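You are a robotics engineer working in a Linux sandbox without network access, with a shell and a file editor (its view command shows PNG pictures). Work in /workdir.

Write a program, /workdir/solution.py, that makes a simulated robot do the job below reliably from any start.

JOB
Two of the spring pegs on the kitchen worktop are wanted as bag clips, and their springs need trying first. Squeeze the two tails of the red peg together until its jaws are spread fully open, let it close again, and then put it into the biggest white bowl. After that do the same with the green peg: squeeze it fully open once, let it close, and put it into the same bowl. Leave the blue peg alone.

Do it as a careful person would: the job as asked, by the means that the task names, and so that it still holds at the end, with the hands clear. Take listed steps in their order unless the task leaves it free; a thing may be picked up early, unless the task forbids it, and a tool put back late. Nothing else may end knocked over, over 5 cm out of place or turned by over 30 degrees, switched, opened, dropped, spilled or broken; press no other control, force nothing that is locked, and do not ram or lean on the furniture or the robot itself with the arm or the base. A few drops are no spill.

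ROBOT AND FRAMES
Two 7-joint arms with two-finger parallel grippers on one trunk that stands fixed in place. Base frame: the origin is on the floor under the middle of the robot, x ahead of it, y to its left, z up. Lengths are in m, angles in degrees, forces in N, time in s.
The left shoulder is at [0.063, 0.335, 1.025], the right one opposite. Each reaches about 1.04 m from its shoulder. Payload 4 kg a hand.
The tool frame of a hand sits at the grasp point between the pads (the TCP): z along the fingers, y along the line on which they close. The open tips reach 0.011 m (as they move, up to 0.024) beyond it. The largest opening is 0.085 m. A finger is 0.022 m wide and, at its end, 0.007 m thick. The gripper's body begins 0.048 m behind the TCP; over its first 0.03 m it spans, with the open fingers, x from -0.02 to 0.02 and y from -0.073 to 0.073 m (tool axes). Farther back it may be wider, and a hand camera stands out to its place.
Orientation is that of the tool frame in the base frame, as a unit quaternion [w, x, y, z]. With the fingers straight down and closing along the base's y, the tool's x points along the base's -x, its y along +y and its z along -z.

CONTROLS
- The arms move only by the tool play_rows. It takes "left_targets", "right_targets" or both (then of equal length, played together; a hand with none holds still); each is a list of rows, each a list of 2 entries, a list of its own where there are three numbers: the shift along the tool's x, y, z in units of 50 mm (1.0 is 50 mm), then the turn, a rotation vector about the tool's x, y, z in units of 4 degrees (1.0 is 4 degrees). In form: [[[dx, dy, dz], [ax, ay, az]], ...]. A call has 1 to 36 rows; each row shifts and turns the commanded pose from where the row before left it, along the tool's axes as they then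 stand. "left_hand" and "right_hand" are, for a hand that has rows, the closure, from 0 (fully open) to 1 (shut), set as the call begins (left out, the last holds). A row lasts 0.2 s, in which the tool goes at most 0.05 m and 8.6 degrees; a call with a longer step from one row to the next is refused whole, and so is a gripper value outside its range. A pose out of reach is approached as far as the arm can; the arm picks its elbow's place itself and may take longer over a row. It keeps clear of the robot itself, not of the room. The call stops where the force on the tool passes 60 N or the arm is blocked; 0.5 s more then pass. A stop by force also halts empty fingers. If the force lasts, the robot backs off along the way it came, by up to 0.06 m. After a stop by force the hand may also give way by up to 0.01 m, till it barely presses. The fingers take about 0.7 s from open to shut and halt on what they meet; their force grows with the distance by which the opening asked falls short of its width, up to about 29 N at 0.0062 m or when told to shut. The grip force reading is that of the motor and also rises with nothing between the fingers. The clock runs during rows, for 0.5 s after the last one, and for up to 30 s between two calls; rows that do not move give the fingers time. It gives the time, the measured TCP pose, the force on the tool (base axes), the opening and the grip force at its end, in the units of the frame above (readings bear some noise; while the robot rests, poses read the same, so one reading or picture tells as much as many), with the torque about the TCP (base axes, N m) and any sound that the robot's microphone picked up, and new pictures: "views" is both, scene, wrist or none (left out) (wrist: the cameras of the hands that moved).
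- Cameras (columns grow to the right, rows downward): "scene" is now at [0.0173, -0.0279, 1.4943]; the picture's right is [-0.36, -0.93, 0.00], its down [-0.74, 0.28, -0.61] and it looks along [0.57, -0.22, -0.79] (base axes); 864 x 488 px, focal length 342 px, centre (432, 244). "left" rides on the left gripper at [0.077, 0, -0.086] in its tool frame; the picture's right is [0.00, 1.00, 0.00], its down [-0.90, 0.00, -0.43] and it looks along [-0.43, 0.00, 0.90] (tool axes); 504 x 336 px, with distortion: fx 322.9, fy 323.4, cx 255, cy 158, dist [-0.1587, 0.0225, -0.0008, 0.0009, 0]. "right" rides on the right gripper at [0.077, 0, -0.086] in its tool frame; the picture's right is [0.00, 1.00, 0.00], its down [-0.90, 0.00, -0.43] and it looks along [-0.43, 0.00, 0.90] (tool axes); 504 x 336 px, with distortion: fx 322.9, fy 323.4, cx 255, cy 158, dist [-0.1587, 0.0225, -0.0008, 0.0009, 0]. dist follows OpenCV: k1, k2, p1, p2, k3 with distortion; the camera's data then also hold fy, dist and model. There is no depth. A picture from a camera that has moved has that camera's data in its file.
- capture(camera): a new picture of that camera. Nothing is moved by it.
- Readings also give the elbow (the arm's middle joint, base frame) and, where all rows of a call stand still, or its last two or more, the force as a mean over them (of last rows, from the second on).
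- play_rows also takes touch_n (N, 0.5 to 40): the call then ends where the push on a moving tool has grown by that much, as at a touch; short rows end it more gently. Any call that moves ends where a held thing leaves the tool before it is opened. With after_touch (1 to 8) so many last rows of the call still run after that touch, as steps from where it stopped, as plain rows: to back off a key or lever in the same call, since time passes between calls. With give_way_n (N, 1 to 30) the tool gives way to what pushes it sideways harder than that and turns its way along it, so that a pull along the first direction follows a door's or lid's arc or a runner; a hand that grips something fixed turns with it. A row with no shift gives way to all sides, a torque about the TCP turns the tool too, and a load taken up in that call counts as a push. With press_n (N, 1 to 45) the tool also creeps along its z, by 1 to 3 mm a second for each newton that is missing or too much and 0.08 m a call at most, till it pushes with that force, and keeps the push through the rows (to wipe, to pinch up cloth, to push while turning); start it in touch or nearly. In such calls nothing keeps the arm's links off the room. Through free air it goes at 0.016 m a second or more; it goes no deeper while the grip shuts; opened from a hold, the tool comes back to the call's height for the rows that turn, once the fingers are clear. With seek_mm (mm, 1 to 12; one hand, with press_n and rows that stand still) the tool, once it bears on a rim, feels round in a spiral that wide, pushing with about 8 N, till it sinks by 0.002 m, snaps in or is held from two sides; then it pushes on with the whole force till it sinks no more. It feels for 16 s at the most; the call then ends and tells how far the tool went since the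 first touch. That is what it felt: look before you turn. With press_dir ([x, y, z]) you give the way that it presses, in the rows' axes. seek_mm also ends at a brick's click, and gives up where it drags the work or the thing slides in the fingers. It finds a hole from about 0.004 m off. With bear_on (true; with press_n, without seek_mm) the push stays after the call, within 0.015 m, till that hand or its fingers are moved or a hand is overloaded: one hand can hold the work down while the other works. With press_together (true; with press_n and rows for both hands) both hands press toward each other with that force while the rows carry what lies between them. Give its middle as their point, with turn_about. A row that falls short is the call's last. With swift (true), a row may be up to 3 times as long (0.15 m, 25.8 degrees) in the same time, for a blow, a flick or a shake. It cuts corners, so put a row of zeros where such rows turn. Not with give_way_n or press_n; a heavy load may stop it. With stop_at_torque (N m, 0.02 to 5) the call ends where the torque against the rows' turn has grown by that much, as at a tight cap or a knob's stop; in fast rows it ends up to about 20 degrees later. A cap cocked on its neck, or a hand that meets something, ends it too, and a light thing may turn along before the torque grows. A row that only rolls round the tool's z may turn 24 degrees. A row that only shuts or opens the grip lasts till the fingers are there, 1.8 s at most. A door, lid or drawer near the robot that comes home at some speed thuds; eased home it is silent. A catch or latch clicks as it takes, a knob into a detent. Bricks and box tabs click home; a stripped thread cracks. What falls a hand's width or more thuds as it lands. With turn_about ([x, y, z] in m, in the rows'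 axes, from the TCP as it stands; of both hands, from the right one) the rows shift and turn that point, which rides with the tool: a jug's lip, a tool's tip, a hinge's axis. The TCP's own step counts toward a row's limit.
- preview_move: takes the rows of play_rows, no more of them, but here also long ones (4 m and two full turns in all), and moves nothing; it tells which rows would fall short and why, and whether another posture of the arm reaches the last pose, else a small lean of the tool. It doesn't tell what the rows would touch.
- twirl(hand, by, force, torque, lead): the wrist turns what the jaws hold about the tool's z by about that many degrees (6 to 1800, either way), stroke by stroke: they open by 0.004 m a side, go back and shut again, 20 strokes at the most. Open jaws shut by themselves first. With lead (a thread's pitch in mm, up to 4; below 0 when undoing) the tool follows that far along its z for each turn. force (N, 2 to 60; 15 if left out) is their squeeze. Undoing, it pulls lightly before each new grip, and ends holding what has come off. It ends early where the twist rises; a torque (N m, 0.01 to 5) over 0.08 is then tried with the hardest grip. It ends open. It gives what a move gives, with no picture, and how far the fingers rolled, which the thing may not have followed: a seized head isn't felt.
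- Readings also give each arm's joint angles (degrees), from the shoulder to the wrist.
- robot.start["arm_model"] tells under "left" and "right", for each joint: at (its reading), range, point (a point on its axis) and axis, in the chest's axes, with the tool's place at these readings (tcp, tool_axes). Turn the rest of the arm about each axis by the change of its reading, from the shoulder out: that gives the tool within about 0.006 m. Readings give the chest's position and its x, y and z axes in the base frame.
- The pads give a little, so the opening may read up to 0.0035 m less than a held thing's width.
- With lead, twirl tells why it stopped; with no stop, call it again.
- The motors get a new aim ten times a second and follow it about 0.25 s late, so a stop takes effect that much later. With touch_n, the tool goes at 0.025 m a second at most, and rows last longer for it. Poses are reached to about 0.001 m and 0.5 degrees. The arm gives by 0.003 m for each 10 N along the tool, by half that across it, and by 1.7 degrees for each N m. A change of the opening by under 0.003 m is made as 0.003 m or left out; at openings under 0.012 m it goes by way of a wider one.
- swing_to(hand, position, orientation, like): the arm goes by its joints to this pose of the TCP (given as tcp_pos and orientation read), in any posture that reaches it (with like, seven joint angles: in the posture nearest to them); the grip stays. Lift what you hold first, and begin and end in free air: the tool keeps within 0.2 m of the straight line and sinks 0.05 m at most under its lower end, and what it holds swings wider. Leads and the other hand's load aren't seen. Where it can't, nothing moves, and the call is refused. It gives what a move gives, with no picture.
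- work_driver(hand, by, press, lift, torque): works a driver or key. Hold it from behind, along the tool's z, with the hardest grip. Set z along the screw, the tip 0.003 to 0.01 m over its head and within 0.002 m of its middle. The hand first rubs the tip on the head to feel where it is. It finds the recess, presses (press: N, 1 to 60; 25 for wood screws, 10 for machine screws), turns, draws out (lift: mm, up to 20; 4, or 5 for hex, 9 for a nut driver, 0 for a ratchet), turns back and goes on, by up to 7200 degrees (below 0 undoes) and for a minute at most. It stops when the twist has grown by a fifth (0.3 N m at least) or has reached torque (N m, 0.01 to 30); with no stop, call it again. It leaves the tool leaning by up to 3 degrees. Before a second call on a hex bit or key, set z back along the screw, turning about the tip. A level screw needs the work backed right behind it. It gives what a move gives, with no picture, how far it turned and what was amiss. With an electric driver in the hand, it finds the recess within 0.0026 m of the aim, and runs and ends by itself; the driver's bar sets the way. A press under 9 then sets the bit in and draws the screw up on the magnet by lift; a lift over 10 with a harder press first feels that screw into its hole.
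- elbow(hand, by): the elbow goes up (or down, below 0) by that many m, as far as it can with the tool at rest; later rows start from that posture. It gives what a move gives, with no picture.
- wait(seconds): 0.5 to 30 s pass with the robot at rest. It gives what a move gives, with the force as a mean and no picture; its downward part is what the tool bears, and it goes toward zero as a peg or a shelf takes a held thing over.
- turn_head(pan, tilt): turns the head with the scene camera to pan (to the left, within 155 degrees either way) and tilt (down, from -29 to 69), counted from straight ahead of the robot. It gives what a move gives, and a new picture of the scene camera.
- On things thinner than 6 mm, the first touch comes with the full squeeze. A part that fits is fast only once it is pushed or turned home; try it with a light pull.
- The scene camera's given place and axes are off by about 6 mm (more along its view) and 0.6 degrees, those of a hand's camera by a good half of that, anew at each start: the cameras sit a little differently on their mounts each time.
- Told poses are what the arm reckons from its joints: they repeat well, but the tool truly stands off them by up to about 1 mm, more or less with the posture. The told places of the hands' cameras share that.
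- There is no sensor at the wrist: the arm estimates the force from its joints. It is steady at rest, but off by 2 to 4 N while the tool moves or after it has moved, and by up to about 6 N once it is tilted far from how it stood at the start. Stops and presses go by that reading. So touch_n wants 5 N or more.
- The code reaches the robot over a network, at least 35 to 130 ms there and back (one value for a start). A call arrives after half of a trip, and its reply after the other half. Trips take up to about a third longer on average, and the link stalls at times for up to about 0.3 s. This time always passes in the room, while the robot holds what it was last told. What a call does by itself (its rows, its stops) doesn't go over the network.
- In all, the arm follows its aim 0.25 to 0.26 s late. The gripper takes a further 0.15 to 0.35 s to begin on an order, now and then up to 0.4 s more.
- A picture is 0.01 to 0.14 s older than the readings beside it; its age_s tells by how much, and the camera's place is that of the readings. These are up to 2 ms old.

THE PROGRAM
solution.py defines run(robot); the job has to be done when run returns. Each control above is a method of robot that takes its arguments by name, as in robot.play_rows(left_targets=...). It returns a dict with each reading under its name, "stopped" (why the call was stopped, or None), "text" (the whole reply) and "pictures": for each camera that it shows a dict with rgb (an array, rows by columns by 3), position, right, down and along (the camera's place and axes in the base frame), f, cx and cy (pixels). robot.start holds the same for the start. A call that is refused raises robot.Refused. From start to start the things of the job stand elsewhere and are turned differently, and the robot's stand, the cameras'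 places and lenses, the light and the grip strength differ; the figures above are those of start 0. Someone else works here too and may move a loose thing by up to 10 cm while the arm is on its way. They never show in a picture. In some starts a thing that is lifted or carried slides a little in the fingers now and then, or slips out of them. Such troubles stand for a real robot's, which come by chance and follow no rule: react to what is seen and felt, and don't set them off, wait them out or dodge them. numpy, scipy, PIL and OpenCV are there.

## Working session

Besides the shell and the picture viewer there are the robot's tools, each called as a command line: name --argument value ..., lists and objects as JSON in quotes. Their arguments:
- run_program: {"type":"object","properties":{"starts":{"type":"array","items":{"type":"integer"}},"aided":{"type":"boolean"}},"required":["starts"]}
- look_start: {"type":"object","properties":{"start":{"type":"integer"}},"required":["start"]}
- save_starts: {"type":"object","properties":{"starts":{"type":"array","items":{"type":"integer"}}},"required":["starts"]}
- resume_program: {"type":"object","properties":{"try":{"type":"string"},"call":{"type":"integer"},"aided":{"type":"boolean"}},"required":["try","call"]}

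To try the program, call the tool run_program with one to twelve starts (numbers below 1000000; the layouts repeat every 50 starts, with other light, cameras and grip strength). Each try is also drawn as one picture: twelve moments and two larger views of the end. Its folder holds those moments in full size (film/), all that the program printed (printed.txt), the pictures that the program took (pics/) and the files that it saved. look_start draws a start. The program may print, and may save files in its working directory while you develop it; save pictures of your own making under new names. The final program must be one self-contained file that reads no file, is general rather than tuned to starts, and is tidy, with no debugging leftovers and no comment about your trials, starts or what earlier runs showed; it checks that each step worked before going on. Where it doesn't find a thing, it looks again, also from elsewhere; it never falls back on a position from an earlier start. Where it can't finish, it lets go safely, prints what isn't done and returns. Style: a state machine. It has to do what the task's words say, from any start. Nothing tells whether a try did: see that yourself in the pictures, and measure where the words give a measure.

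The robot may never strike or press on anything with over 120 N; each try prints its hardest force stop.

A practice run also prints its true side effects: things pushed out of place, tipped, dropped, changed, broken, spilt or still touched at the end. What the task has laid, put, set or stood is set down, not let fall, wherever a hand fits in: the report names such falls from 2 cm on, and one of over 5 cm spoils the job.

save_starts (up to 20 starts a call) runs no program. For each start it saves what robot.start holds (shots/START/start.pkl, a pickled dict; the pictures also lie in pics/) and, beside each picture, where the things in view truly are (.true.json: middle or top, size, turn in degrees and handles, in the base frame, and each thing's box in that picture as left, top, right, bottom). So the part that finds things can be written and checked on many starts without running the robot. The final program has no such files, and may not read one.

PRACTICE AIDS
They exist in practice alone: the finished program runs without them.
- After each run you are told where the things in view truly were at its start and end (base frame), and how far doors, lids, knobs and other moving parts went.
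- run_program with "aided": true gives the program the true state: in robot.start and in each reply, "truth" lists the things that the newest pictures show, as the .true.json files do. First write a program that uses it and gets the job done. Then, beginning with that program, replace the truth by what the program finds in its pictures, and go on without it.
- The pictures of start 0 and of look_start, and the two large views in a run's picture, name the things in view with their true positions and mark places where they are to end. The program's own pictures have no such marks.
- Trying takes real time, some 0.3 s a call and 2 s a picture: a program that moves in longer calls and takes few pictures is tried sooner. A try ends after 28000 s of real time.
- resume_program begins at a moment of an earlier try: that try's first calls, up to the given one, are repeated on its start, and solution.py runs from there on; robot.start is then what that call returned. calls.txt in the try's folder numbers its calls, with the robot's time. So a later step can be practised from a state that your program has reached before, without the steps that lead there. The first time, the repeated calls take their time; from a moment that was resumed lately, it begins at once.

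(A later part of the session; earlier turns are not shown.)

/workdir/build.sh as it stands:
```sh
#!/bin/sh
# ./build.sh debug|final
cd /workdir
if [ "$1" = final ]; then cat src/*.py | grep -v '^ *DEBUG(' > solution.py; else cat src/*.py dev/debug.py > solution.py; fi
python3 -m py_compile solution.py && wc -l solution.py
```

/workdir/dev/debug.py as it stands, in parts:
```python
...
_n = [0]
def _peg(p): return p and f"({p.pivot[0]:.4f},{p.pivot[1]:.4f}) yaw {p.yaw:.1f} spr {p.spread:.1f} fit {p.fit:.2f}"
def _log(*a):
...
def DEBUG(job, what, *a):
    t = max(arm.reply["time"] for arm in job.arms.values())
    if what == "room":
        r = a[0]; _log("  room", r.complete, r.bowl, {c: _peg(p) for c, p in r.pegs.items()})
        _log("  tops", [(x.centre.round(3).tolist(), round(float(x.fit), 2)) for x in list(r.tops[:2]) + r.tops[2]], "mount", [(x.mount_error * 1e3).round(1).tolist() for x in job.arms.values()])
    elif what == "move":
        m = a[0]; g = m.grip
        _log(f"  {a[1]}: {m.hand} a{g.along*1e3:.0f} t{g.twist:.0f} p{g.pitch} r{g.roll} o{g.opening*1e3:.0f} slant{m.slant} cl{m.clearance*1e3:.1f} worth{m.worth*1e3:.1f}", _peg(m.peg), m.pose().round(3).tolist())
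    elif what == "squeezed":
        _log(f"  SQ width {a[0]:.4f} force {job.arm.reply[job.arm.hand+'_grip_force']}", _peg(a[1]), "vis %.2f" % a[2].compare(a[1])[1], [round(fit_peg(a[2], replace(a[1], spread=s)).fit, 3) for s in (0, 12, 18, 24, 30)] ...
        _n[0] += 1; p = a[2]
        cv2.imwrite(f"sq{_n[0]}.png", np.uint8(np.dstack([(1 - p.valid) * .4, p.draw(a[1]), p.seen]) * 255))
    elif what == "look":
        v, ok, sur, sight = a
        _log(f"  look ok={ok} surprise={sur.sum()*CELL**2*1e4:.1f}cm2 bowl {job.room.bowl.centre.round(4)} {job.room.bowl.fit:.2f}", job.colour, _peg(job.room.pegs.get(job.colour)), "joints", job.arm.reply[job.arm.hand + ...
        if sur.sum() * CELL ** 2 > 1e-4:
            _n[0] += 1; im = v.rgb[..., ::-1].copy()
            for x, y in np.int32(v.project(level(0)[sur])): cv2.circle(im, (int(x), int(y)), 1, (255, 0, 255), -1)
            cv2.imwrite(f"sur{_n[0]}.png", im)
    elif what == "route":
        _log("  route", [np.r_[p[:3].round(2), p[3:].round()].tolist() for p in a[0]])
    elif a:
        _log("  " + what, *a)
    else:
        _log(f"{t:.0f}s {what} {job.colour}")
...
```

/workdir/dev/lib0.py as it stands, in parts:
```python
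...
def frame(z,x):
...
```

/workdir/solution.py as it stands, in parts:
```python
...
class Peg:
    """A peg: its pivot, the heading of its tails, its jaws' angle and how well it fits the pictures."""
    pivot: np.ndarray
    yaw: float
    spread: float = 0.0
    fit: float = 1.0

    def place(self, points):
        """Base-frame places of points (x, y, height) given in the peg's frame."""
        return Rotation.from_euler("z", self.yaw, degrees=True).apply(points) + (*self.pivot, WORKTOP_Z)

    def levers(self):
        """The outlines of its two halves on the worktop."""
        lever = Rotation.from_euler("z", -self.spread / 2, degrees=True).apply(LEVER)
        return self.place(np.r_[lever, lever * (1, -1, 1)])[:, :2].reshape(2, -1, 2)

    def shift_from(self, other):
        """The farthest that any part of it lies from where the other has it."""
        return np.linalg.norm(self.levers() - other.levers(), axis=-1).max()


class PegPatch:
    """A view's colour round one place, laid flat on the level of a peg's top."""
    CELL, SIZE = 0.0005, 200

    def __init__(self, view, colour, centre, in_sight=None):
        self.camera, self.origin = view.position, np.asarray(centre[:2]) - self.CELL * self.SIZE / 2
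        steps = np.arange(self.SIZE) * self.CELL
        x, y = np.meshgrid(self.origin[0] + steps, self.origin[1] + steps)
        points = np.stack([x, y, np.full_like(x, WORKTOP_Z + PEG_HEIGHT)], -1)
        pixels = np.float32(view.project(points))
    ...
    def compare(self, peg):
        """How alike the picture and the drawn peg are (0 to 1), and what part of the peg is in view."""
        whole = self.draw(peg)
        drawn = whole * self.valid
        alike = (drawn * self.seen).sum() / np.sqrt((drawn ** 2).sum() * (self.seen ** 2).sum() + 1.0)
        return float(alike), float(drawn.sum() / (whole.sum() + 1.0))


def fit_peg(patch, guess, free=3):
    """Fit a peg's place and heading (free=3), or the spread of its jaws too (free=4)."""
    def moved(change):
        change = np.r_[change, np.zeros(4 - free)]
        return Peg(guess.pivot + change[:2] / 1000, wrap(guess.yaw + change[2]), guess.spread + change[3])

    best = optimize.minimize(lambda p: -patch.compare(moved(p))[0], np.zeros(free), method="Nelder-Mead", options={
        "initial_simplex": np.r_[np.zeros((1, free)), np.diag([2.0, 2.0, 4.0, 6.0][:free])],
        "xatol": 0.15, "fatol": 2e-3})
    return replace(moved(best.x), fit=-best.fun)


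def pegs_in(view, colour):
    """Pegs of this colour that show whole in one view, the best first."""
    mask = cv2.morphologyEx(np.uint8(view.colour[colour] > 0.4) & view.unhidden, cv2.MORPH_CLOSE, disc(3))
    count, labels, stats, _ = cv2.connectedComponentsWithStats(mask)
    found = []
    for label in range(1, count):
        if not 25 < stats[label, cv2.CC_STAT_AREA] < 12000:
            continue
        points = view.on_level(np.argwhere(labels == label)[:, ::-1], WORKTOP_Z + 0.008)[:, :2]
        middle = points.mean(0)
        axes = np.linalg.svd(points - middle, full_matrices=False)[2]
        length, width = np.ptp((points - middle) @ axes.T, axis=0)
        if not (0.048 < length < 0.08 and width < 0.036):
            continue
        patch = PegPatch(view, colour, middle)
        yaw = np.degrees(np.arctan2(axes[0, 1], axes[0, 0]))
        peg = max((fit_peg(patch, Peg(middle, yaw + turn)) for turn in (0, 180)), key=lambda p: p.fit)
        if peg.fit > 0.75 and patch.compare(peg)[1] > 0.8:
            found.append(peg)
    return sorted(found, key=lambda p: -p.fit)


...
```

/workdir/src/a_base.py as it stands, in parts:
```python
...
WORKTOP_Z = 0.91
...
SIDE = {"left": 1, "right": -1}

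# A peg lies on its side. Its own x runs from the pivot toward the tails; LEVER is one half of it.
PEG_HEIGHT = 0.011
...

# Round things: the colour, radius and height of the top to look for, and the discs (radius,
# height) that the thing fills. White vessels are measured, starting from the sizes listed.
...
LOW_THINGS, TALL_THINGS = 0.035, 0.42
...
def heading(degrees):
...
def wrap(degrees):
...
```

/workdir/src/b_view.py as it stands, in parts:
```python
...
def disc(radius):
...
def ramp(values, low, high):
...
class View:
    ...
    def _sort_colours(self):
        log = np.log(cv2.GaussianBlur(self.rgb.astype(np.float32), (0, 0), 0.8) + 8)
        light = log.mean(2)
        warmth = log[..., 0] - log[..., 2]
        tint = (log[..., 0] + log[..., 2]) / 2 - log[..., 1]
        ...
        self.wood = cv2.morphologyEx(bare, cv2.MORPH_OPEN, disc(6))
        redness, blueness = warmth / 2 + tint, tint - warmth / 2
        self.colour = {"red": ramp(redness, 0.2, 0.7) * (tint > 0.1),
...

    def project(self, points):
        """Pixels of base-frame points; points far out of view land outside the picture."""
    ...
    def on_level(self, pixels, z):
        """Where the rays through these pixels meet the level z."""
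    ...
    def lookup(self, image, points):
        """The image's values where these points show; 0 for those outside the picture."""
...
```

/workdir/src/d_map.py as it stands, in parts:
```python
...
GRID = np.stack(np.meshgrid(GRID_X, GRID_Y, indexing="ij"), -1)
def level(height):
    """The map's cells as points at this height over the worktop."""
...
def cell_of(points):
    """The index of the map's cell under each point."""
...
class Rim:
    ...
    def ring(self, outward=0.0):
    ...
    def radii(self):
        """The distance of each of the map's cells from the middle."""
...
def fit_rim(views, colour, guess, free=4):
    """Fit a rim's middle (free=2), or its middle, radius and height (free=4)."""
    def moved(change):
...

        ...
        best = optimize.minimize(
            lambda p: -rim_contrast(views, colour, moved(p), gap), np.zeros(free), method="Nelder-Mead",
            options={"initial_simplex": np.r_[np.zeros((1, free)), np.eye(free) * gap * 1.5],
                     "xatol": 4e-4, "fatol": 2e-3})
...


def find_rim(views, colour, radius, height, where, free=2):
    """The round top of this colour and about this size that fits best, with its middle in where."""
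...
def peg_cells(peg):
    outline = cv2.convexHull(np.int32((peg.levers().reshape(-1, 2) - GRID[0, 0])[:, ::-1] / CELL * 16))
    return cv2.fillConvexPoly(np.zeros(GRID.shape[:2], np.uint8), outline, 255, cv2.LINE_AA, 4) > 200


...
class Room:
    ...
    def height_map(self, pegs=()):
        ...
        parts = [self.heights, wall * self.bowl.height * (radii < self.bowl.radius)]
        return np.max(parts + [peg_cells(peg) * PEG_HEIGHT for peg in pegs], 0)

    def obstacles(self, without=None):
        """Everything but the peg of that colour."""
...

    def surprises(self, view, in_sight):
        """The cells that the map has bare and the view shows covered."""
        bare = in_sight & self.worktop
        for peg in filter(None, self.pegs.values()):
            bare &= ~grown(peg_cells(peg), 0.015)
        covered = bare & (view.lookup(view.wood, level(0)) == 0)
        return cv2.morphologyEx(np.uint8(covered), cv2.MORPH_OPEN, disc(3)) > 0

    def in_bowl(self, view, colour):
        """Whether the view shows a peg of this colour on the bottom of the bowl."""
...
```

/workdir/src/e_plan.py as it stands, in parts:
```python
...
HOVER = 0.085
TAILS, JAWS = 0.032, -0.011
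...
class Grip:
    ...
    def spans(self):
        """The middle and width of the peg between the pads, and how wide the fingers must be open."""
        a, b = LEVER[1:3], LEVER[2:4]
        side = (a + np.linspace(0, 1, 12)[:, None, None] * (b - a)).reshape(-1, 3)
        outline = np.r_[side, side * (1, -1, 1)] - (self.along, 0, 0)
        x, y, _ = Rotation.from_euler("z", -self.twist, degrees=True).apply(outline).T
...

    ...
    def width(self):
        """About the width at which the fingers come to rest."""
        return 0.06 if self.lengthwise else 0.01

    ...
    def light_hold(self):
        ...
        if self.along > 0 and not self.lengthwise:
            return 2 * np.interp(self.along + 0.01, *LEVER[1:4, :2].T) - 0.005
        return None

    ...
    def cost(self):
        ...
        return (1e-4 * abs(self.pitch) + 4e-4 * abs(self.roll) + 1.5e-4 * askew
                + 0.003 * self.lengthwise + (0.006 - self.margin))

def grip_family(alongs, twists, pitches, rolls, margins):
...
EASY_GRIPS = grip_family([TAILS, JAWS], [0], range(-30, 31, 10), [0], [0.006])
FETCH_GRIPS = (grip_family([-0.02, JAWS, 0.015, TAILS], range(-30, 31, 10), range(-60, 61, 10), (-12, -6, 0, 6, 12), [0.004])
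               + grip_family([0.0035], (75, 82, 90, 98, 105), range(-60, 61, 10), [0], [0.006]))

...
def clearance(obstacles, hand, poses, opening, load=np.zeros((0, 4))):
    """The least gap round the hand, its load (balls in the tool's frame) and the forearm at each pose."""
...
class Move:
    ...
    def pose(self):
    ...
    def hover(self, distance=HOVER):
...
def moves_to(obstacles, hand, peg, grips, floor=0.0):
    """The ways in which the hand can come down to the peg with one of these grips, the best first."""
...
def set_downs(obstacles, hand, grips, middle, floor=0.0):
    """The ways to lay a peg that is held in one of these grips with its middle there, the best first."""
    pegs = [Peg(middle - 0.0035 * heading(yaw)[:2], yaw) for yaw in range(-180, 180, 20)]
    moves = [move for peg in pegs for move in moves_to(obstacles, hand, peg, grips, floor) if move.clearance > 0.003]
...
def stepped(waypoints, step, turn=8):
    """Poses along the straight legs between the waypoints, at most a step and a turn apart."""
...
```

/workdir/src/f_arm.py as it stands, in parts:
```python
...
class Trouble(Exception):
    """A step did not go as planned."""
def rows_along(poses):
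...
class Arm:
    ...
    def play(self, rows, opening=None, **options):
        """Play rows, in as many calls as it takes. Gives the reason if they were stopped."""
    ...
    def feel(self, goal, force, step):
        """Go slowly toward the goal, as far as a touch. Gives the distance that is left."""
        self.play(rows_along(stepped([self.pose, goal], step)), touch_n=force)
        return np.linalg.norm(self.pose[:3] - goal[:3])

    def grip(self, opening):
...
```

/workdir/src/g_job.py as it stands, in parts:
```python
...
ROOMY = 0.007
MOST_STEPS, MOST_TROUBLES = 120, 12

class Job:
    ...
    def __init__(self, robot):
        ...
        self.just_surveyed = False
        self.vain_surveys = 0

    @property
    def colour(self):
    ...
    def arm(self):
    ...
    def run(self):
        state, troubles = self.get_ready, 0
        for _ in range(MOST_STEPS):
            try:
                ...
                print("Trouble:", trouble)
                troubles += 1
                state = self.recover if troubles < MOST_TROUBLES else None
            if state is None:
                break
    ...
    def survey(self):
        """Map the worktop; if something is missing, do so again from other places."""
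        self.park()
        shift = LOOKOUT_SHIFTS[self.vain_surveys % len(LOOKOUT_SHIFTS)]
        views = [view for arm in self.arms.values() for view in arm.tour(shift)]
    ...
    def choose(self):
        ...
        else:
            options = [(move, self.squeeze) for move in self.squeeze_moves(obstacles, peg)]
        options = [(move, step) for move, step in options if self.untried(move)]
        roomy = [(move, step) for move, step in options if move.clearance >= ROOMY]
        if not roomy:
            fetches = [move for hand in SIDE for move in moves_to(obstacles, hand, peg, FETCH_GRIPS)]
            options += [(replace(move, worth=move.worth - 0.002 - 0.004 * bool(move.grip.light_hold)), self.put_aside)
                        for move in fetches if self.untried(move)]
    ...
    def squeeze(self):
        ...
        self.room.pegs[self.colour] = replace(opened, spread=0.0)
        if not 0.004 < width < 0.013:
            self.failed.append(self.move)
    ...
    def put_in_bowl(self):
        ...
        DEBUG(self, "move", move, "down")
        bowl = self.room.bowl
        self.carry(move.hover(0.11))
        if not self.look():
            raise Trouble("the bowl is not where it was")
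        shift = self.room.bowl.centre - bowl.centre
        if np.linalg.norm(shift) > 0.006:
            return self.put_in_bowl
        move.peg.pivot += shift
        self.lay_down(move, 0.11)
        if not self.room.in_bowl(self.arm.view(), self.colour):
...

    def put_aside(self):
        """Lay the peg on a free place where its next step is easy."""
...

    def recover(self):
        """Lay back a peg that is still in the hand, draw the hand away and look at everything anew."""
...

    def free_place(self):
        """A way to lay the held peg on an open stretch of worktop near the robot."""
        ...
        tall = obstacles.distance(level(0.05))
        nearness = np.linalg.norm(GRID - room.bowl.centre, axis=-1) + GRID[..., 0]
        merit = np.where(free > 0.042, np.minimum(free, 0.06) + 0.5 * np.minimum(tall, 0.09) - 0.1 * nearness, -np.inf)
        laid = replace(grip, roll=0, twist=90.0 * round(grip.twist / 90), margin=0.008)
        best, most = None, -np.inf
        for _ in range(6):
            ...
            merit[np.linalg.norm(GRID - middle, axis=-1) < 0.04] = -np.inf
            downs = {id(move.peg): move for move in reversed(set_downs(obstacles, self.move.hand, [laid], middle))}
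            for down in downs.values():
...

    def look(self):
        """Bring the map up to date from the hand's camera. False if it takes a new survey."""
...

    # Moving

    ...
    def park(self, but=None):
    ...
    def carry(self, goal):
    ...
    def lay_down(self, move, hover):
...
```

```bash
cd /workdir && python3 - <<'E'
s=open('src/a_base.py').read()
a=s.index('# A peg lies on its side.'); b=s.index('# Round things')
s=s[:a]+'''# A peg is two levers, each a flat piece with this outline. Its x runs from the pivot toward the
# tails. It lies on its side, with the pivot upright, unless a fall has rolled it onto its back.
LEVER = np.array([(-0.0275, 0.0042), (0.0345, 0.0110), (0.0345, 0.0087), (0.002, 0.0), (-0.0275, 0.0)])
PEG_HEIGHT = 0.011
PEG_MIDDLE = 0.0035
FULL_SPREAD = 24.0

'''+s[b:]
open('src/a_base.py','w').write(s)

s=open('src/b_view.py').read()
s=s.replace('''        redness, blueness =''','''        steps = [ndimage.gaussian_filter(warmth, 1.0, order=order) for order in ((0, 1), (1, 0))]
        self.outlines = np.uint8(np.hypot(*steps) > 0.06)
        redness, blueness =''')
open('src/b_view.py','w').write(s)
E
cat > src/c_pegs.py <<'E'


@dataclass
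class Peg:
    """A peg: its pivot, the heading of its tails, its jaws' angle and how well it fits the pictures."""
    pivot: np.ndarray
    yaw: float
    on_back: bool = False
    spread: float = 0.0
    fit: float = 1.0

    def place(self, points):
        """Base-frame places of points (x, y, height) given in the peg's frame."""
        cos, sin, _ = heading(self.yaw)
        return points @ np.array([[cos, sin, 0], [-sin, cos, 0], [0, 0, 1]]) + (*self.pivot, WORKTOP_Z)

    def levers(self):
        """The corners of its two levers."""
        cos, sin, _ = heading(self.spread / 2)
        x, y = np.tile(LEVER @ [[cos, -sin], [sin, cos]], (2, 1)).T
        x, y, z = np.array([x, x]), np.array([y, -y]), np.repeat([[0.002, PEG_HEIGHT]] * 2, len(LEVER), 1)
        if self.on_back:
            y, z = z - 0.0065, y + np.interp(x, *LEVER[:2].T)
        return self.place(np.stack([x, y, z], -1))

    def shift_from(self, other):
        """The farthest that any part of it lies from where the other has it."""
        return np.linalg.norm(self.levers() - other.levers(), axis=-1).max()


class PegPatch:
    """A view's colour round one place, laid flat on the level of a peg's top."""
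    CELL, SIZE, Z = 0.0005, 200, WORKTOP_Z + PEG_HEIGHT

    def __init__(self, view, colour, centre, in_sight=None):
        self.camera, self.origin = view.position, np.asarray(centre[:2]) - self.CELL * self.SIZE / 2
        steps = np.arange(self.SIZE) * self.CELL
        x, y = np.meshgrid(self.origin[0] + steps, self.origin[1] + steps)
        points = np.stack([x, y, np.full_like(x, self.Z)], -1)
        pixels = np.float32(view.project(points))
        self.valid = np.float32(cv2.remap(view.unhidden, pixels, None, cv2.INTER_NEAREST))
        if in_sight is not None:
            self.valid *= in_sight[cell_of(points)]
        self.seen = cv2.remap(np.float32(view.colour[colour]), pixels, None, cv2.INTER_LINEAR) * self.valid

    def draw(self, peg):
        """The peg's silhouette in this patch."""
        rays = peg.levers() - self.camera
        flat = self.camera[:2] + rays[..., :2] * (self.Z - self.camera[2]) / rays[..., 2:]
        image = np.zeros((self.SIZE, self.SIZE), np.uint8)
        for corners in np.int32((flat - self.origin) / self.CELL * 16):
            cv2.fillConvexPoly(image, cv2.convexHull(corners), 255, cv2.LINE_8, 4)
        return cv2.GaussianBlur(np.float32(image) / 255, (0, 0), 1.5)

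    def compare(self, peg):
        """How alike the picture and the drawn peg are (0 to 1), and what part of the peg is in view."""
        whole = self.draw(peg)
        drawn = whole * self.valid
        alike = (drawn * self.seen).sum() / np.sqrt((drawn ** 2).sum() * (self.seen ** 2).sum() + 1.0)
        return float(alike), float(drawn.sum() / (whole.sum() + 1.0))


def fit_peg(patch, guess, free=3):
    """Fit a peg's place and heading (free=3), or the spread of its jaws too (free=4)."""
    def moved(change):
        change = np.r_[change, np.zeros(4 - free)]
        return replace(guess, pivot=guess.pivot + change[:2] / 1000, yaw=wrap(guess.yaw + change[2]),
                       spread=guess.spread + change[3])

    best = optimize.minimize(
        lambda p: -patch.compare(moved(p))[0], np.zeros(free), method="Nelder-Mead",
        options={"initial_simplex": np.r_[np.zeros((1, free)), np.diag([2.0, 2.0, 4.0, 6.0][:free])],
                 "xatol": 0.15, "fatol": 2e-3})
    return replace(moved(best.x), fit=-best.fun)


def pegs_in(view, colour):
    """Pegs of this colour that show whole in one view, the best first."""
    mask = cv2.morphologyEx(np.uint8(view.colour[colour] > 0.4) & view.unhidden, cv2.MORPH_CLOSE, disc(3))
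    count, labels, stats, _ = cv2.connectedComponentsWithStats(mask)
    found = []
    for label in range(1, count):
        if not 25 < stats[label, cv2.CC_STAT_AREA] < 12000:
            continue
        points = view.on_level(np.argwhere(labels == label)[:, ::-1], WORKTOP_Z + 0.008)[:, :2]
        middle = points.mean(0)
        axes = np.linalg.svd(points - middle, full_matrices=False)[2]
        length, width = np.ptp((points - middle) @ axes.T, axis=0)
        if not (0.048 < length < 0.085 and width < 0.036):
            continue
        patch = PegPatch(view, colour, middle)
        yaw = np.degrees(np.arctan2(axes[0, 1], axes[0, 0]))
        guesses = [Peg(middle, yaw + turn, on_back) for turn in (0, 180) for on_back in (False, True)]
        peg = max((fit_peg(patch, guess) for guess in guesses), key=lambda p: p.fit)
        if peg.fit > 0.75 and patch.compare(peg)[1] > 0.8:
            found.append(peg)
    return sorted(found, key=lambda p: -p.fit)


def find_peg(views, colour):
    """The peg of this colour that the views agree on best, or None."""
    found = [peg for view in views for peg in pegs_in(view, colour)]
    best, most = None, 1.2
    while found:
        first = max(found, key=lambda p: p.fit)
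        alike = [p for p in found if p.shift_from(first) < 0.01]
        found = [p for p in found if p.shift_from(first) >= 0.01]
        peg = replace(first, pivot=np.median([p.pivot for p in alike], 0),
                      yaw=first.yaw + np.median([wrap(p.yaw - first.yaw) for p in alike]))
        scores = np.array([PegPatch(view, colour, peg.pivot).compare(peg)[0] for view in views])
        support = ramp(scores, 0.55, 1.0).sum()
        if support > most:
            best, most = replace(peg, fit=support), support
    return best


def refind_peg(view, colour, peg, in_sight):
    """The peg as a closer view shows it: as it was if it is hidden, None if it is gone."""
    patch = PegPatch(view, colour, peg.pivot, in_sight)
    if patch.compare(peg)[1] < 0.5:
        return peg
    peg = fit_peg(patch, peg)
    better = [p for p in pegs_in(view, colour) if p.fit > max(peg.fit + 0.02, 0.85)] if peg.fit < 0.92 else []
    return better[0] if better else peg if peg.fit > 0.8 else None
E
python3 - <<'E'
s=open('/workdir/src/d_map.py').read()
s=s.replace("(peg.levers().reshape(-1, 2) - GRID[0, 0])","(peg.levers()[..., :2].reshape(-1, 2) - GRID[0, 0])")
s=s.replace("[peg_cells(peg) * PEG_HEIGHT for peg in pegs]","[peg_cells(peg) * PEG_HEIGHT * (1 + peg.on_back) for peg in pegs]")
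a=s.index('    def surprises'); b=s.index('    def in_bowl')
s=s[:a]+'''    def surprises(self, view, in_sight):
        """The cells that the map has bare, and where the view shows the outline of something but a peg."""
        pegs = np.uint8(sum(view.colour[colour] for colour in self.pegs) > 0.3)
        outlines = view.outlines & (cv2.dilate(pegs | (view.unhidden == 0), disc(9)) == 0)
        return in_sight & self.worktop & (view.lookup(outlines, level(0)) > 0)

'''+s[b:]
open('/workdir/src/d_map.py','w').write(s)

s=open('/workdir/src/e_plan.py').read()
s=s.replace('''        a, b = LEVER[1:3], LEVER[2:4]
        side = (a + np.linspace(0, 1, 12)[:, None, None] * (b - a)).reshape(-1, 3)
''','''        side = np.c_[np.linspace(*LEVER[:2], 32), np.zeros(32)]
''')
s=s.replace("np.interp(self.along + 0.01, *LEVER[1:4, :2].T) - 0.005","np.interp(self.along + 0.01, *LEVER[:2].T) - 0.004")
s=s.replace("return 0.06 if self.lengthwise else 0.01","return 0.06 if self.lengthwise else 0.012")
s=s.replace("+ 0.003 * self.lengthwise + (0.006 - self.margin))","+ 0.003 * self.lengthwise + 0.002 * (self.along < JAWS) + (0.006 - self.margin))")
s=s.replace("grip_family([0.0035], (75","grip_family([PEG_MIDDLE], (75").replace("middle - 0.0035 * heading","middle - PEG_MIDDLE * heading")
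s=s.replace("FETCH_GRIPS =","ROLLING_GRIPS = grip_family([PEG_MIDDLE], [90], range(-20, 21, 10), [0], [0.008])\nFETCH_GRIPS =")
s=s.replace("grip_family([-0.02, JAWS, 0.015, TAILS]","grip_family([-0.02, JAWS, 0.018, TAILS]")
open('/workdir/src/e_plan.py','w').write(s)

s=open('/workdir/src/f_arm.py').read()
s=s.replace('''        self.play(rows_along(stepped([self.pose, goal], step)), touch_n=force)
''','''        stopped = self.play(rows_along(stepped([self.pose, goal], step)), touch_n=force)
        if stopped and "left the tool" in stopped:
            raise Trouble(f"the {self.hand} hand has lost its hold")
''')
open('/workdir/src/f_arm.py','w').write(s)

s=open('/workdir/src/g_job.py').read()
s=s.replace("MOST_STEPS, MOST_TROUBLES = 120, 12","MOST_STEPS, MOST_SURVEYS = 100, 9")
s=s.replace('''        state, troubles = self.get_ready, 0
''','''        state = self.get_ready
''').replace('''                troubles += 1
                state = self.recover if troubles < MOST_TROUBLES else None
''','''                state = self.recover
''')
s=s.replace('''        self.vain_surveys = 0

    @property''','''        self.surveys = self.vain_surveys = 0

    @property''')
s=s.replace('''        self.park()
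        shift =''','''        self.surveys += 1
        if self.surveys > MOST_SURVEYS:
            return None
        self.park()
        shift =''')
s=s.replace('''        else:
            options = [(move, self.squeeze)''','''        elif peg.on_back:
            options = [(move, self.roll_over) for hand in SIDE for move in moves_to(obstacles, hand, peg, ROLLING_GRIPS)]
        else:
            options = [(move, self.squeeze)''')
s=s.replace('''            fetches = [move for hand in SIDE for move in moves_to(obstacles, hand, peg, FETCH_GRIPS)]
''','''            grips = [grip for grip in FETCH_GRIPS if not (peg.on_back and grip.light_hold)]
            fetches = [move for hand in SIDE for move in moves_to(obstacles, hand, peg, grips)]
''')
s=s.replace('''        if not 0.004 < width < 0.013:''','''        if not 0.005 < width < 0.0115:''')
a=s.index('        bowl = self.room.bowl\n        self.carry'); b=s.index('        self.lay_down(move, 0.11)')
s=s[:a]+'''        bowl = self.room.bowl
        self.carry(move.hover(0.11))
        if not self.look(strict=False):
            raise Trouble("the bowl is not where it was")
        if self.room.bowl is not bowl:
            return self.put_in_bowl
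'''+s[b:]
a=s.index('    def put_aside'); b=s.index('    def recover')
s=s[:a]+'''    def put_aside(self, pitches=(0,)):
        """Lay the peg on a free place where its next step is easy."""
        move = self.free_place(pitches)
        DEBUG(self, "move", move, "aside")
        self.carry(move.hover())
        agrees = self.look()
        if clearance(self.room.obstacles(), move.hand, move.pose()[None], move.grip.opening)[0] < 0.003:
            return self.next_step
        self.lay_down(move, HOVER)
        self.room.pegs[self.colour] = replace(move.peg, on_back=self.move.peg.on_back and not any(pitches))
        return self.choose if self.look() and agrees else self.survey

    def roll_over(self):
        """Lay a peg that is held by its ends down again, rolled so far that it settles on its side."""
        return self.put_aside(pitches=(-60, 60))

'''+s[b:]
s=s.replace('''    def free_place(self):''','''    def free_place(self, pitches):''')
s=s.replace('''        nearness = np.linalg.norm(GRID - room.bowl.centre, axis=-1) + GRID[..., 0]
        merit = np.where(free > 0.042, np.minimum(free, 0.06) + 0.5 * np.minimum(tall, 0.09) - 0.1 * nearness, -np.inf)
        laid = replace(grip, roll=0, twist=90.0 * round(grip.twist / 90), margin=0.008)
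''','''        far = np.linalg.norm(GRID - room.bowl.centre, axis=-1) + 2 * abs(GRID[..., 0] - GRID[room.worktop, 0].min() - 0.13)
        merit = np.where(free > 0.042, np.minimum(free, 0.06) + 0.5 * np.minimum(tall, 0.09) - 0.1 * far, -np.inf)
        laid = [replace(grip, twist=90.0 * round(grip.twist / 90), pitch=grip.pitch + pitch, roll=0, margin=0.008)
                for pitch in pitches if abs(grip.pitch + pitch) <= 60]
''').replace("self.move.hand, [laid], middle)","self.move.hand, laid, middle)")
a=s.index('    def look(self)'); b=s.index('    # Moving')
s=s[:a]+'''    def look(self, strict=True):
        """Bring the map up to date from the hand's camera. False if it takes a new survey."""
        room, view = self.room, self.arm.view()
        DEBUG(self, "keep")
        agrees = True
        if view.lookup(view.unhidden, room.bowl.ring()).mean() > 0.3:
            bowl = fit_rim([view], "white", room.bowl, free=2)
            if bowl.fit < 0.5:
                bowl = find_rim([view], "white", bowl.radius, bowl.height, room.bowl.radii() < 0.13)
            agrees = bowl.fit > 0.5
            if agrees and np.linalg.norm(bowl.centre - room.bowl.centre) > 0.007:
                room.bowl = bowl
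        in_sight = room.in_sight(view)
        for colour, peg in room.pegs.items():
            if peg:
                seen = refind_peg(view, colour, peg, in_sight)
                room.pegs[colour] = seen or peg
                agrees &= bool(seen) or colour != self.colour
        surprises = room.surprises(view, in_sight)
        DEBUG(self, "look", view, agrees, surprises, in_sight)
        if strict and surprises.sum() > 25:
            room.heights = np.maximum(room.heights, surprises * LOW_THINGS)
            return agrees and self.just_surveyed
        return agrees

'''+s[b:]
open('/workdir/src/g_job.py','w').write(s)

s=open('/workdir/dev/debug.py').read()
s=s.replace('''yaw {p.yaw:.1f} spr''','''yaw {p.yaw:.1f}{' BACK' * p.on_back} spr''')
s=s.replace('''r.complete, r.bowl, {''','''r.complete, r.bowl and (r.bowl.centre.round(4).tolist(), round(float(r.bowl.radius), 4), round(float(r.bowl.height), 4)), {''')
s=s.replace("[round(fit_peg(a[2], replace(a[1], spread=s)).fit, 3) for","[round(float(fit_peg(a[2], replace(a[1], spread=s)).fit), 3) for")
s=s.replace("surprise={sur.sum()*CELL**2*1e4:.1f}cm2","surprise={sur.sum()}").replace("if sur.sum() * CELL ** 2 > 1e-4:","if sur.sum() > 10 or not ok:")
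s=s.replace('''    elif what == "route":''','''    elif what == "keep":
        _n[0] += 1; r = job.room
        _pickle.dump((job.arm.reply, job.arm.hand, job.arm.mount_error, job.colour, {c: p and p.__dict__ for c, p in r.pegs.items()}, r.bowl.__dict__, np.float16(r.heights), np.packbits(r.worktop)), open(f"look{_n[0]:02d}.pkl", "wb"))
    elif what == "route":''')
open('/workdir/dev/debug.py','w').write(s)
E
./build.sh debug && ls runs/008_start0 && python3 dev/t6.py 2>&1 | sed 's/np.float64//g' | grep red
```

```text
1261 solution.py
calls.txt
film.png
printed.txt
solution.py
survey.pkl
    [('red', ([-0.1, -1.4], (0.4), (7.3))), ('green', ([1.2, -1.8], (0.5), (5.8))), ('blue', ([0.4, -0.7], (-0.5), (5.7)))]
    [('red', ([1.1, 1.1], (0.6), (5.4))), ('green', ([1.5, 0.2], (0.1), (2.8))), ('blue', ([0.5, -0.7], (0.3), (5.6)))]
    [('red', ([-0.9, -0.6], (0.3), (6.0))), ('green', ([-0.5, -0.7], (0.2), (6.9))), ('blue', ([-0.5, -0.7], (-0.2), (6.2)))]
    [('red', ([-0.6, 1.3], (0.3), (6.6))), ('green', ([-0.1, 1.5], (-0.2), (5.5))), ('blue', ([-0.2, 0.6], (0.0), (5.5)))]
    [('red', ([1.5, -0.3], (0.6), (9.6))), ('green', ([1.2, -0.4], (0.4), (6.4))), ('blue', ([-0.1, 0.4], (0.1), (6.0)))]
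    [('red', ([2.5, 0.6], (0.2), (7.5))), ('green', ([1.6, -0.5], (1.1), (6.4))), ('blue', ([0.6, -0.2], (-0.2), (5.2)))]
    [('red', ([-1.6, 0.4], (-0.3), (9.2))), ('green', ([-1.1, 2.0], (0.5), (8.5))), ('blue', ([-1.7, 0.4], (-0.1), (8.0)))]
    [('red', ([0.4, 0.3], (0.2), (10.2))), ('green', ([0.2, 0.7], (-1.2), (6.9))), ('blue', ([-0.2, -0.1], (-0.4), (7.5)))]
    [('red', ([2.4, -2.7], (-0.2), (9.5))), ('green', ([2.0, -2.5], (-0.0), (5.0))), ('blue', ([0.0, -2.3], (-0.5), (4.5)))]
    [('red', ([2.2, -0.4], (0.2), (4.9))), ('green', ([1.2, 0.5], (0.4), (6.1))), ('blue', ([1.1, -1.1], (-0.1), (4.1)))]
    [('red', ([0.3, 0.2], (0.1), (8.8))), ('green', ([1.4, 0.4], (-0.4), (5.5))), ('blue', ([-0.0, 0.1], (0.1), (5.8)))]
```

```bash
cd /workdir && ./build.sh debug && cat > dev/sum.sh <<'E'
#!/bin/sh
# short log of runs
for r in "$@"; do echo "=== $r"; grep -v -e '^  route' -e '^  tops' -e '^  room' -e ' choose ' -e ' approach ' $r/log.txt | sed 's/ joints.*//; s/ spr 0.0//' | cut -c1-${W:-150} | head -${N:-60}; done
E
chmod +x dev/sum.sh
```

```text
1261 solution.py
```

run_program --starts '[0,5,9]'

```text
start 0: the program ran to its end; ended at 341 s after 160 calls; force stops 0; side effects: none; picture: runs/011_start0/film.png
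truly, at the start (base frame, m): first peg lever middle [0.674, -0.033, 0.915], turned to -0.0 degrees (shut 0.0, open 24.0); clothes peg middle [0.67, -0.023, 0.915], turned 30.0 degrees; noodle bowl middle [0.623, -0.197, 0.946], turned 123.0 degrees; fifth peg lever middle [0.55, 0.01, 0.915], turned to -0.0 degrees (shut 0.0, open 24.0); clothes peg middle [0.557, 0.018, 0.915], turned -32.0 degrees; clothes peg middle [0.539, -0.036, 0.915], turned 180.0 degrees; fourth peg lever middle [0.541, -0.025, 0.915], turned to -0.0 degrees (shut 0.0, open 24.0); dipping dish middle [0.58, 0.2, 0.927], turned 180.0 degrees; dish sponge middle [0.545, 0.35, 0.925]; dipping sauce bottle middle [0.7, 0.2, 0.994], turned -90.0 degrees; mango cube middle [0.612, -0.413, 0.925], turned -171.0 degrees
truly, at the end (base frame, m): clothes peg middle [0.619, -0.212, 0.927], turned -25.0 degrees; noodle bowl middle [0.624, -0.197, 0.946], turned 123.0 degrees; fifth peg lever middle [0.629, -0.195, 0.917], turned to -0.0 degrees (shut 0.0, open 24.0); clothes peg middle [0.629, -0.195, 0.927], turned -25.0 degrees; dish sponge middle [0.545, 0.35, 0.925]; green scouring sponge middle [0.545, 0.53, 0.922]; mango cube middle [0.613, -0.448, 0.925], turned -176.0 degrees; mango cube middle [0.612, -0.413, 0.925], turned -171.0 degrees; mango plate middle [0.63, -0.43, 0.919], turned 171.0 degrees; mango cube middle [0.649, -0.449, 0.925], turned 180.0 degrees; mango cube middle [0.65, -0.412, 0.925], turned -169.0 degrees; dipping dish middle [0.58, 0.2, 0.927], turned 180.0 degrees; dipping sauce bottle lid middle [0.7, 0.2, 1.073], turned -90.0 degrees
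truly, parts that move: first peg lever turns from 0 (shut) to 24 (open) degrees: -0 at the start, -0 to 24 on the way, -0 at the end; fifth peg lever turns from 0 (shut) to 24 (open) degrees: -0 at the start, -0 to 24 on the way, -0 at the end; fourth peg lever turns from 0 (shut) to 24 (open) degrees: -0 at the start, -0 to -0 on the way, -0 at the end; steamer switch slides from 0 (shut) to 2 (open) mm: -0 at the start, -0 to -0 on the way, -0 at the end; blender speed dial turns from 0 (shut) to 120 (open) degrees: 0 at the start, 0 to 0 on the way, 0 at the end; blender drive turns from 0 (shut) to 180 (open) degrees: -0 at the start, -0 to -0 on the way, -0 at the end
Trouble: the red peg did not open fully
Trouble: the red peg is not in the hand
Trouble: the right arm was stopped: stopped in row 4 (right hand): the held thing left the tool; the commanded pose is now the measured one

start 5: the program ran to its end; ended at 356 s after 160 calls; force stops 0; side effects: none; picture: runs/011_start5/film.png
truly, at the start (base frame, m): first peg lever middle [0.89, -0.133, 0.915], turned to -0.0 degrees (shut 0.0, open 24.0); clothes peg middle [0.892, -0.143, 0.915], turned -163.0 degrees; noodle bowl middle [0.671, -0.203, 0.946], turned 23.0 degrees; fifth peg lever middle [0.722, 0.145, 0.915], turned to -0.0 degrees (shut 0.0, open 24.0); clothes peg middle [0.724, 0.135, 0.915], turned -157.0 degrees; clothes peg middle [0.589, -0.036, 0.915], turned 180.0 degrees; fourth peg lever middle [0.591, -0.025, 0.915], turned to -0.0 degrees (shut 0.0, open 24.0); dipping dish middle [0.63, 0.2, 0.927], turned 180.0 degrees; dipping sauce bottle lid middle [0.75, 0.2, 1.073], turned -90.0 degrees; dish sponge middle [0.595, 0.35, 0.925]
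truly, at the end (base frame, m): first peg lever middle [0.883, -0.155, 0.922], turned to -0.0 degrees (shut 0.0, open 24.0); clothes peg middle [0.88, -0.155, 0.912], turned 173.0 degrees; noodle bowl middle [0.671, -0.203, 0.946], turned 23.0 degrees; fifth peg lever middle [0.722, 0.145, 0.915], turned to -0.0 degrees (shut 0.0, open 24.0); clothes peg middle [0.724, 0.135, 0.915], turned -157.0 degrees; dish sponge middle [0.595, 0.35, 0.925]; green scouring sponge middle [0.595, 0.53, 0.922]; mango cube middle [0.662, -0.414, 0.925], turned -171.0 degrees; mango cube middle [0.663, -0.449, 0.925], turned -176.0 degrees; mango plate middle [0.68, -0.43, 0.919], turned 171.0 degrees; mango cube middle [0.699, -0.449, 0.925], turned 180.0 degrees; mango cube middle [0.7, -0.412, 0.925], turned -169.0 degrees
truly, parts that move: first peg lever turns from 0 (shut) to 24 (open) degrees: -0 at the start, -0 to 8.9 on the way, -0 at the end; fifth peg lever turns from 0 (shut) to 24 (open) degrees: -0 at the start, -0 to -0 on the way, -0 at the end; fourth peg lever turns from 0 (shut) to 24 (open) degrees: -0 at the start, -0 to -0 on the way, -0 at the end; steamer switch slides from 0 (shut) to 2 (open) mm: -0 at the start, -0 to -0 on the way, -0 at the end; blender speed dial turns from 0 (shut) to 120 (open) degrees: 0 at the start, 0 to 0 on the way, 0 at the end; blender drive turns from 0 (shut) to 180 (open) degrees: -0 at the start, -0 to -0 on the way, -0 at the end
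Trouble: the left arm was stopped: stopped in row 5 (left hand): the held thing left the tool; the commanded pose is now the measured one
Trouble: no way to get at the red peg
Trouble: no way to get at the red peg
Trouble: no way to get at the red peg
Trouble: no way to get at the red peg
Trouble: no way to get at the red peg
Trouble: no way to get at the red peg
Trouble: no way to get at the red peg
Trouble: no way to get at the red peg
Not done: the red peg has not been squeezed open.
Not done: the red peg is not in the bowl.
Not done: the green peg has not been squeezed open.
Not done: the green peg is not in the bowl.

start 9: the program ran to its end; ended at 195 s after 91 calls; force stops 0; side effects: none; picture: runs/011_start9/film.png
truly, at the start (base frame, m): first peg lever middle [0.497, -0.063, 0.915], turned to -0.0 degrees (shut 0.0, open 24.0); clothes peg middle [0.507, -0.066, 0.915], turned -99.0 degrees; noodle bowl middle [0.64, -0.12, 0.946], turned 171.0 degrees; fifth peg lever middle [0.644, 0.191, 0.915], turned to -0.0 degrees (shut 0.0, open 24.0); clothes peg middle [0.644, 0.18, 0.915], turned -167.0 degrees; fourth peg lever middle [0.541, 0.025, 0.915], turned to -0.0 degrees (shut 0.0, open 24.0); clothes peg middle [0.539, 0.014, 0.915], turned 180.0 degrees; dipping dish middle [0.58, 0.25, 0.927], turned 180.0 degrees; dish sponge middle [0.545, 0.4, 0.925]; dipping sauce bottle middle [0.7, 0.25, 0.994], turned -90.0 degrees; mango cube middle [0.613, -0.398, 0.925], turned -176.0 degrees; mango plate middle [0.63, -0.38, 0.919], turned 171.0 degrees
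truly, at the end (base frame, m): first peg lever middle [0.638, -0.114, 0.919], turned to -0.0 degrees (shut 0.0, open 24.0); clothes peg middle [0.644, -0.123, 0.919], turned -139.0 degrees; noodle bowl middle [0.64, -0.12, 0.946], turned 171.0 degrees; fifth peg lever middle [0.634, -0.121, 0.93], turned to -0.0 degrees (shut 0.0, open 24.0); clothes peg middle [0.642, -0.114, 0.93], turned -40.0 degrees; dish sponge middle [0.545, 0.4, 0.925]; green scouring sponge middle [0.545, 0.58, 0.922]; mango cube middle [0.613, -0.398, 0.925], turned -176.0 degrees; mango cube middle [0.612, -0.363, 0.925], turned -171.0 degrees; mango plate middle [0.63, -0.38, 0.919], turned 171.0 degrees; dipping dish middle [0.58, 0.25, 0.927], turned 180.0 degrees; mango cube middle [0.649, -0.399, 0.925], turned 180.0 degrees; mango cube middle [0.65, -0.362, 0.925], turned -169.0 degrees; dipping sauce bottle lid middle [0.7, 0.25, 1.073], turned -90.0 degrees; dipping sauce bottle middle [0.7, 0.25, 0.994], turned -90.0 degrees
truly, parts that move: first peg lever turns from 0 (shut) to 24 (open) degrees: -0 at the start, -0 to 24 on the way, -0 at the end; fifth peg lever turns from 0 (shut) to 24 (open) degrees: -0 at the start, -0 to 24 on the way, -0 at the end; fourth peg lever turns from 0 (shut) to 24 (open) degrees: -0 at the start, -0 to -0 on the way, -0 at the end; steamer switch slides from 0 (shut) to 2 (open) mm: -0 at the start, -0 to -0 on the way, -0 at the end; blender speed dial turns from 0 (shut) to 120 (open) degrees: 0 at the start, 0 to 0 on the way, 0 at the end; blender drive turns from 0 (shut) to 180 (open) degrees: -0 at the start, -0 to -0 on the way, -0 at the end
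```

```bash
cd /workdir && W=175 N=48 dev/sum.sh runs/011_start0 runs/011_start9; W=175 N=16 dev/sum.sh runs/011_start5; ls runs/011_start*/ | grep -E 'sur|sq' | tr '\n' ' '
```

```text
=== runs/011_start0
0s get_ready red
14s survey red
  squeeze: left a32 t-180 p-15 r0 o34 slant1.0 cl32.8 worth15.6 (0.6727,-0.0309) yaw 30.2 fit 9.92 [0.697, -0.017, 0.938, 12.958, 7.556, -149.752]
  look ok=True surprise=0 bowl [ 0.6232 -0.1979] 0.86 red (0.6713,-0.0311) yaw 30.1 fit 0.95
53s squeeze red
  down 0.0008978789096481009 None
  SQ width 0.0000 force 20.9 (0.6713,-0.0311) yaw 30.1 spr 16.8 fit 0.00 vis 0.71 [0.0, 0.0, 0.0, 0.0, 0.0]
  !! Trouble: the red peg did not open fully
64s recover red
64s survey red
  squeeze: left a32 t0 p40 r0 o34 slant1.0 cl13.0 worth5.2 (0.7183,0.0228) yaw -21.3 fit 8.94 [0.74, 0.014, 0.937, 37.268, -14.529, -21.299]
  look ok=True surprise=0 bowl [ 0.6233 -0.1984] 0.85 red (0.7174,0.0242) yaw -20.9 fit 0.94
111s squeeze red
  down 0.0009357440057165819 None
  SQ width 0.0091 force 28.6 (0.7223,0.0231) yaw -19.0 spr 11.5 fit 0.90 vis 0.19 [0.894, 0.903, 0.875, 0.856, 0.919]
  look ok=True surprise=0 bowl [ 0.6233 -0.1984] 0.85 red (0.7169,0.0252) yaw -20.1 fit 0.94
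  put_in_bowl: left a-11 t0 p25 r0 o27 slant1.0 cl27.3 worth3.0 (0.7169,0.0252) yaw -20.1 fit 0.94 [0.701, 0.031, 0.938, 23.482, -8.578, -20.066]
  look ok=True surprise=0 bowl [ 0.6233 -0.1984] 0.85 red (0.7174,0.0252) yaw -20.1 fit 0.94
126s pick_up red
  down 0.0007237435775150669 None
  gripped 0.0144
134s put_in_bowl red
  down: left a-11 t0 p15 r0 o31 slant1.0 cl7.3 worth8.0 (0.6200,-0.1972) yaw -20.0 fit 1.00 [0.606, -0.192, 0.945, 14.095, -5.13, -20.0]
  look ok=True surprise=0 bowl [ 0.6233 -0.1984] 0.85 red None
  down 0.005820763641735559 stopped in row 18 (left hand): the force on the tool changed by as much as was asked; the commanded pose now lies on the row's line, as far along a
  !! Trouble: the red peg is not in the hand
145s recover red
149s survey red
  put_aside: right a4 t98 p0 r0 o76 slant1.0 cl23.9 worth14.0 (0.5534,0.0128) yaw -32.3 fit 4.96 [0.557, 0.011, 0.931, 0.0, -0.0, 65.707]
  look ok=True surprise=0 bowl [ 0.624  -0.1987] 0.86 green (0.5508,0.0140) yaw -32.4 fit 0.86
197s pick_up green
  down 0.0007185727768083967 None
  gripped 0.0631
206s put_aside green
  aside: right a4 t90 p0 r0 o78 slant1.0 cl39.7 worth19.2 (0.6115,0.0425) yaw 0.0 fit 1.00 [0.615, 0.042, 0.931, 0.0, -0.0, 90.0]
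  look ok=True surprise=0 bowl [ 0.624  -0.1987] 0.86 green None
  down 0.0011321079791288475 None
  look ok=True surprise=0 bowl [ 0.624  -0.1987] 0.86 green (0.6126,0.0423) yaw -7.6 fit 0.88
  squeeze: left a32 t0 p0 r0 o34 slant1.0 cl35.6 worth16.2 (0.6126,0.0423) yaw -7.6 fit 0.88 [0.644, 0.038, 0.936, -0.0, -0.0, -7.575]
  look ok=True surprise=0 bowl [ 0.624  -0.1987] 0.86 green (0.6117,0.0427) yaw -6.5 fit 0.86
231s squeeze green
  down 0.0004604511901915727 None
  SQ width 0.0099 force 28.3 (0.6160,0.0424) yaw -6.0 spr 11.9 fit 0.89 vis 0.35 [0.935, 0.896, 0.876, 0.896, 0.909]
  look ok=True surprise=0 bowl [ 0.624  -0.1987] 0.86 green (0.6126,0.0424) yaw -6.3 fit 0.85
  put_in_bowl: right a-11 t0 p0 r0 o27 slant1.0 cl35.0 worth10.2 (0.6126,0.0424) yaw -6.3 fit 0.85 [0.602, 0.044, 0.936, -0.0, -0.0, -6.256]
  look ok=True surprise=3 bowl [ 0.624  -0.1987] 0.86 green (0.6119,0.0425) yaw -7.3 fit 0.87
255s pick_up green
  down 0.0012676778836401498 None
=== runs/011_start9
0s get_ready red
14s survey red
  squeeze: right a32 t-180 p20 r-6 o34 slant1.0 cl10.7 worth6.5 (0.5022,-0.0627) yaw -99.7 fit 4.77 [0.494, -0.099, 0.941, 9.031, 18.787, 81.409]
  look ok=True surprise=0 bowl [ 0.639  -0.1196] 0.90 red (0.5017,-0.0633) yaw -99.3 fit 0.96
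54s squeeze red
  down 0.0014588118917872206 None
  SQ width 0.0088 force 33.5 (0.5019,-0.0614) yaw -100.5 spr 20.7 fit 0.94 vis 0.87 [0.766, 0.878, 0.933, 0.937, 0.916]
  look ok=True surprise=0 bowl [ 0.639  -0.1196] 0.90 red (0.5019,-0.0631) yaw -99.7 fit 0.96
  put_in_bowl: right a-11 t-180 p-5 r-6 o27 slant1.0 cl19.7 worth6.1 (0.5019,-0.0631) yaw -99.7 fit 0.96 [0.502, -0.05, 0.939, 5.058, -5.944, 80.064]
  look ok=True surprise=0 bowl [ 0.639  -0.1196] 0.90 red (0.5016,-0.0628) yaw -100.2 fit 0.96
68s pick_up red
  down 0.0007566666888806082 None
  gripped 0.0143
76s put_in_bowl red
  down: right a-11 t-180 p-5 r0 o31 slant1.0 cl9.5 worth11.2 (0.6417,-0.1173) yaw -140.0 fit 1.00 [0.651, -0.109, 0.944, -3.83, -3.214, 40.0]
  look ok=True surprise=14 bowl [ 0.639  -0.1196] 0.90 red None
  down 0.0007720862173432004 None
  put_aside: left a4 t90 p-20 r0 o74 slant1.0 cl18.4 worth11.4 (0.6439,0.1874) yaw -167.6 fit 4.93 [0.641, 0.183, 0.933, -4.279, 19.537, -77.646]
  look ok=True surprise=6 bowl [ 0.639  -0.1196] 0.90 green (0.6467,0.1868) yaw -167.9 fit 0.94
105s pick_up green
  down 0.001022871188004319 None
  gripped 0.0619
114s put_aside green
  aside: left a4 t90 p-20 r0 o78 slant1.0 cl28.8 worth17.2 (0.6133,0.0955) yaw -60.0 fit 1.00 [0.618, 0.094, 0.933, -17.321, -10.0, 30.0]
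  look ok=True surprise=4 bowl [ 0.639  -0.1196] 0.90 green None
  down 0.0011759128861549984 None
  look ok=True surprise=6 bowl [ 0.639  -0.1196] 0.90 green (0.6124,0.0944) yaw -60.8 fit 0.87
  squeeze: right a32 t-180 p5 r0 o34 slant1.0 cl35.7 worth18.5 (0.6124,0.0944) yaw -60.8 fit 0.87 [0.629, 0.065, 0.937, -2.438, 4.365, 119.189]
  look ok=True surprise=0 bowl [ 0.639  -0.1196] 0.90 green (0.6146,0.0940) yaw -61.1 fit 0.91
142s squeeze green
  down 0.00040402945471555945 None
  SQ width 0.0101 force 33.3 (0.6141,0.0946) yaw -61.7 spr 22.9 fit 0.90 vis 0.91 [0.72, 0.812, 0.872, 0.898, 0.875]
  look ok=True surprise=0 bowl [ 0.639  -0.1196] 0.90 green (0.6145,0.0936) yaw -61.1 fit 0.91
  put_in_bowl: left a-11 t0 p10 r0 o27 slant1.0 cl34.9 worth7.5 (0.6145,0.0936) yaw -61.1 fit 0.91 [0.608, 0.106, 0.938, 4.831, -8.755, -61.11]
  look ok=True surprise=0 bowl [ 0.639  -0.1196] 0.90 green (0.6146,0.0952) yaw -61.1 fit 0.89
166s pick_up green
  down 0.0009913198730072455 None
  gripped 0.0143
174s put_in_bowl green
  down: left a-11 t0 p10 r0 o31 slant1.0 cl8.3 worth9.5 (0.6364,-0.1173) yaw -40.0 fit 1.00 [0.626, -0.108, 0.945, 7.66, -6.428, -40.0]
  look ok=True surprise=0 bowl [ 0.639  -0.1196] 0.90 green None
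  down 0.007080121924166688 stopped in row 18 (left hand): the force on the tool changed by as much as was asked; the commanded pose now lies on the row's line, as far along a
=== runs/011_start5
0s get_ready red
14s survey red
  put_aside: left a32 t150 p50 r0 o36 slant1.0 cl2.5 worth-14.8 (0.8929,-0.1367) yaw -162.9 fit 7.41 [0.853, -0.141, 0.936, 48.742, -11.143, -12.878]
  look ok=True surprise=0 bowl [ 0.671 -0.203] 0.91 red (0.8938,-0.1372) yaw -162.0 fit 0.94
58s pick_up red
  down 0.0010875697749342052 None
  gripped 0.0176
  !! Trouble: the left arm was stopped: stopped in row 5 (left hand): the held thing left the tool; the commanded pose is now the measured one
65s recover red
77s survey red
  !! Trouble: no way to get at the red peg
113s recover red
113s survey red
  !! Trouble: no way to get at the red peg
147s recover red
147s survey red
sq12.png sq2.png sq4.png sq11.png sq2.png sur6.png 
```

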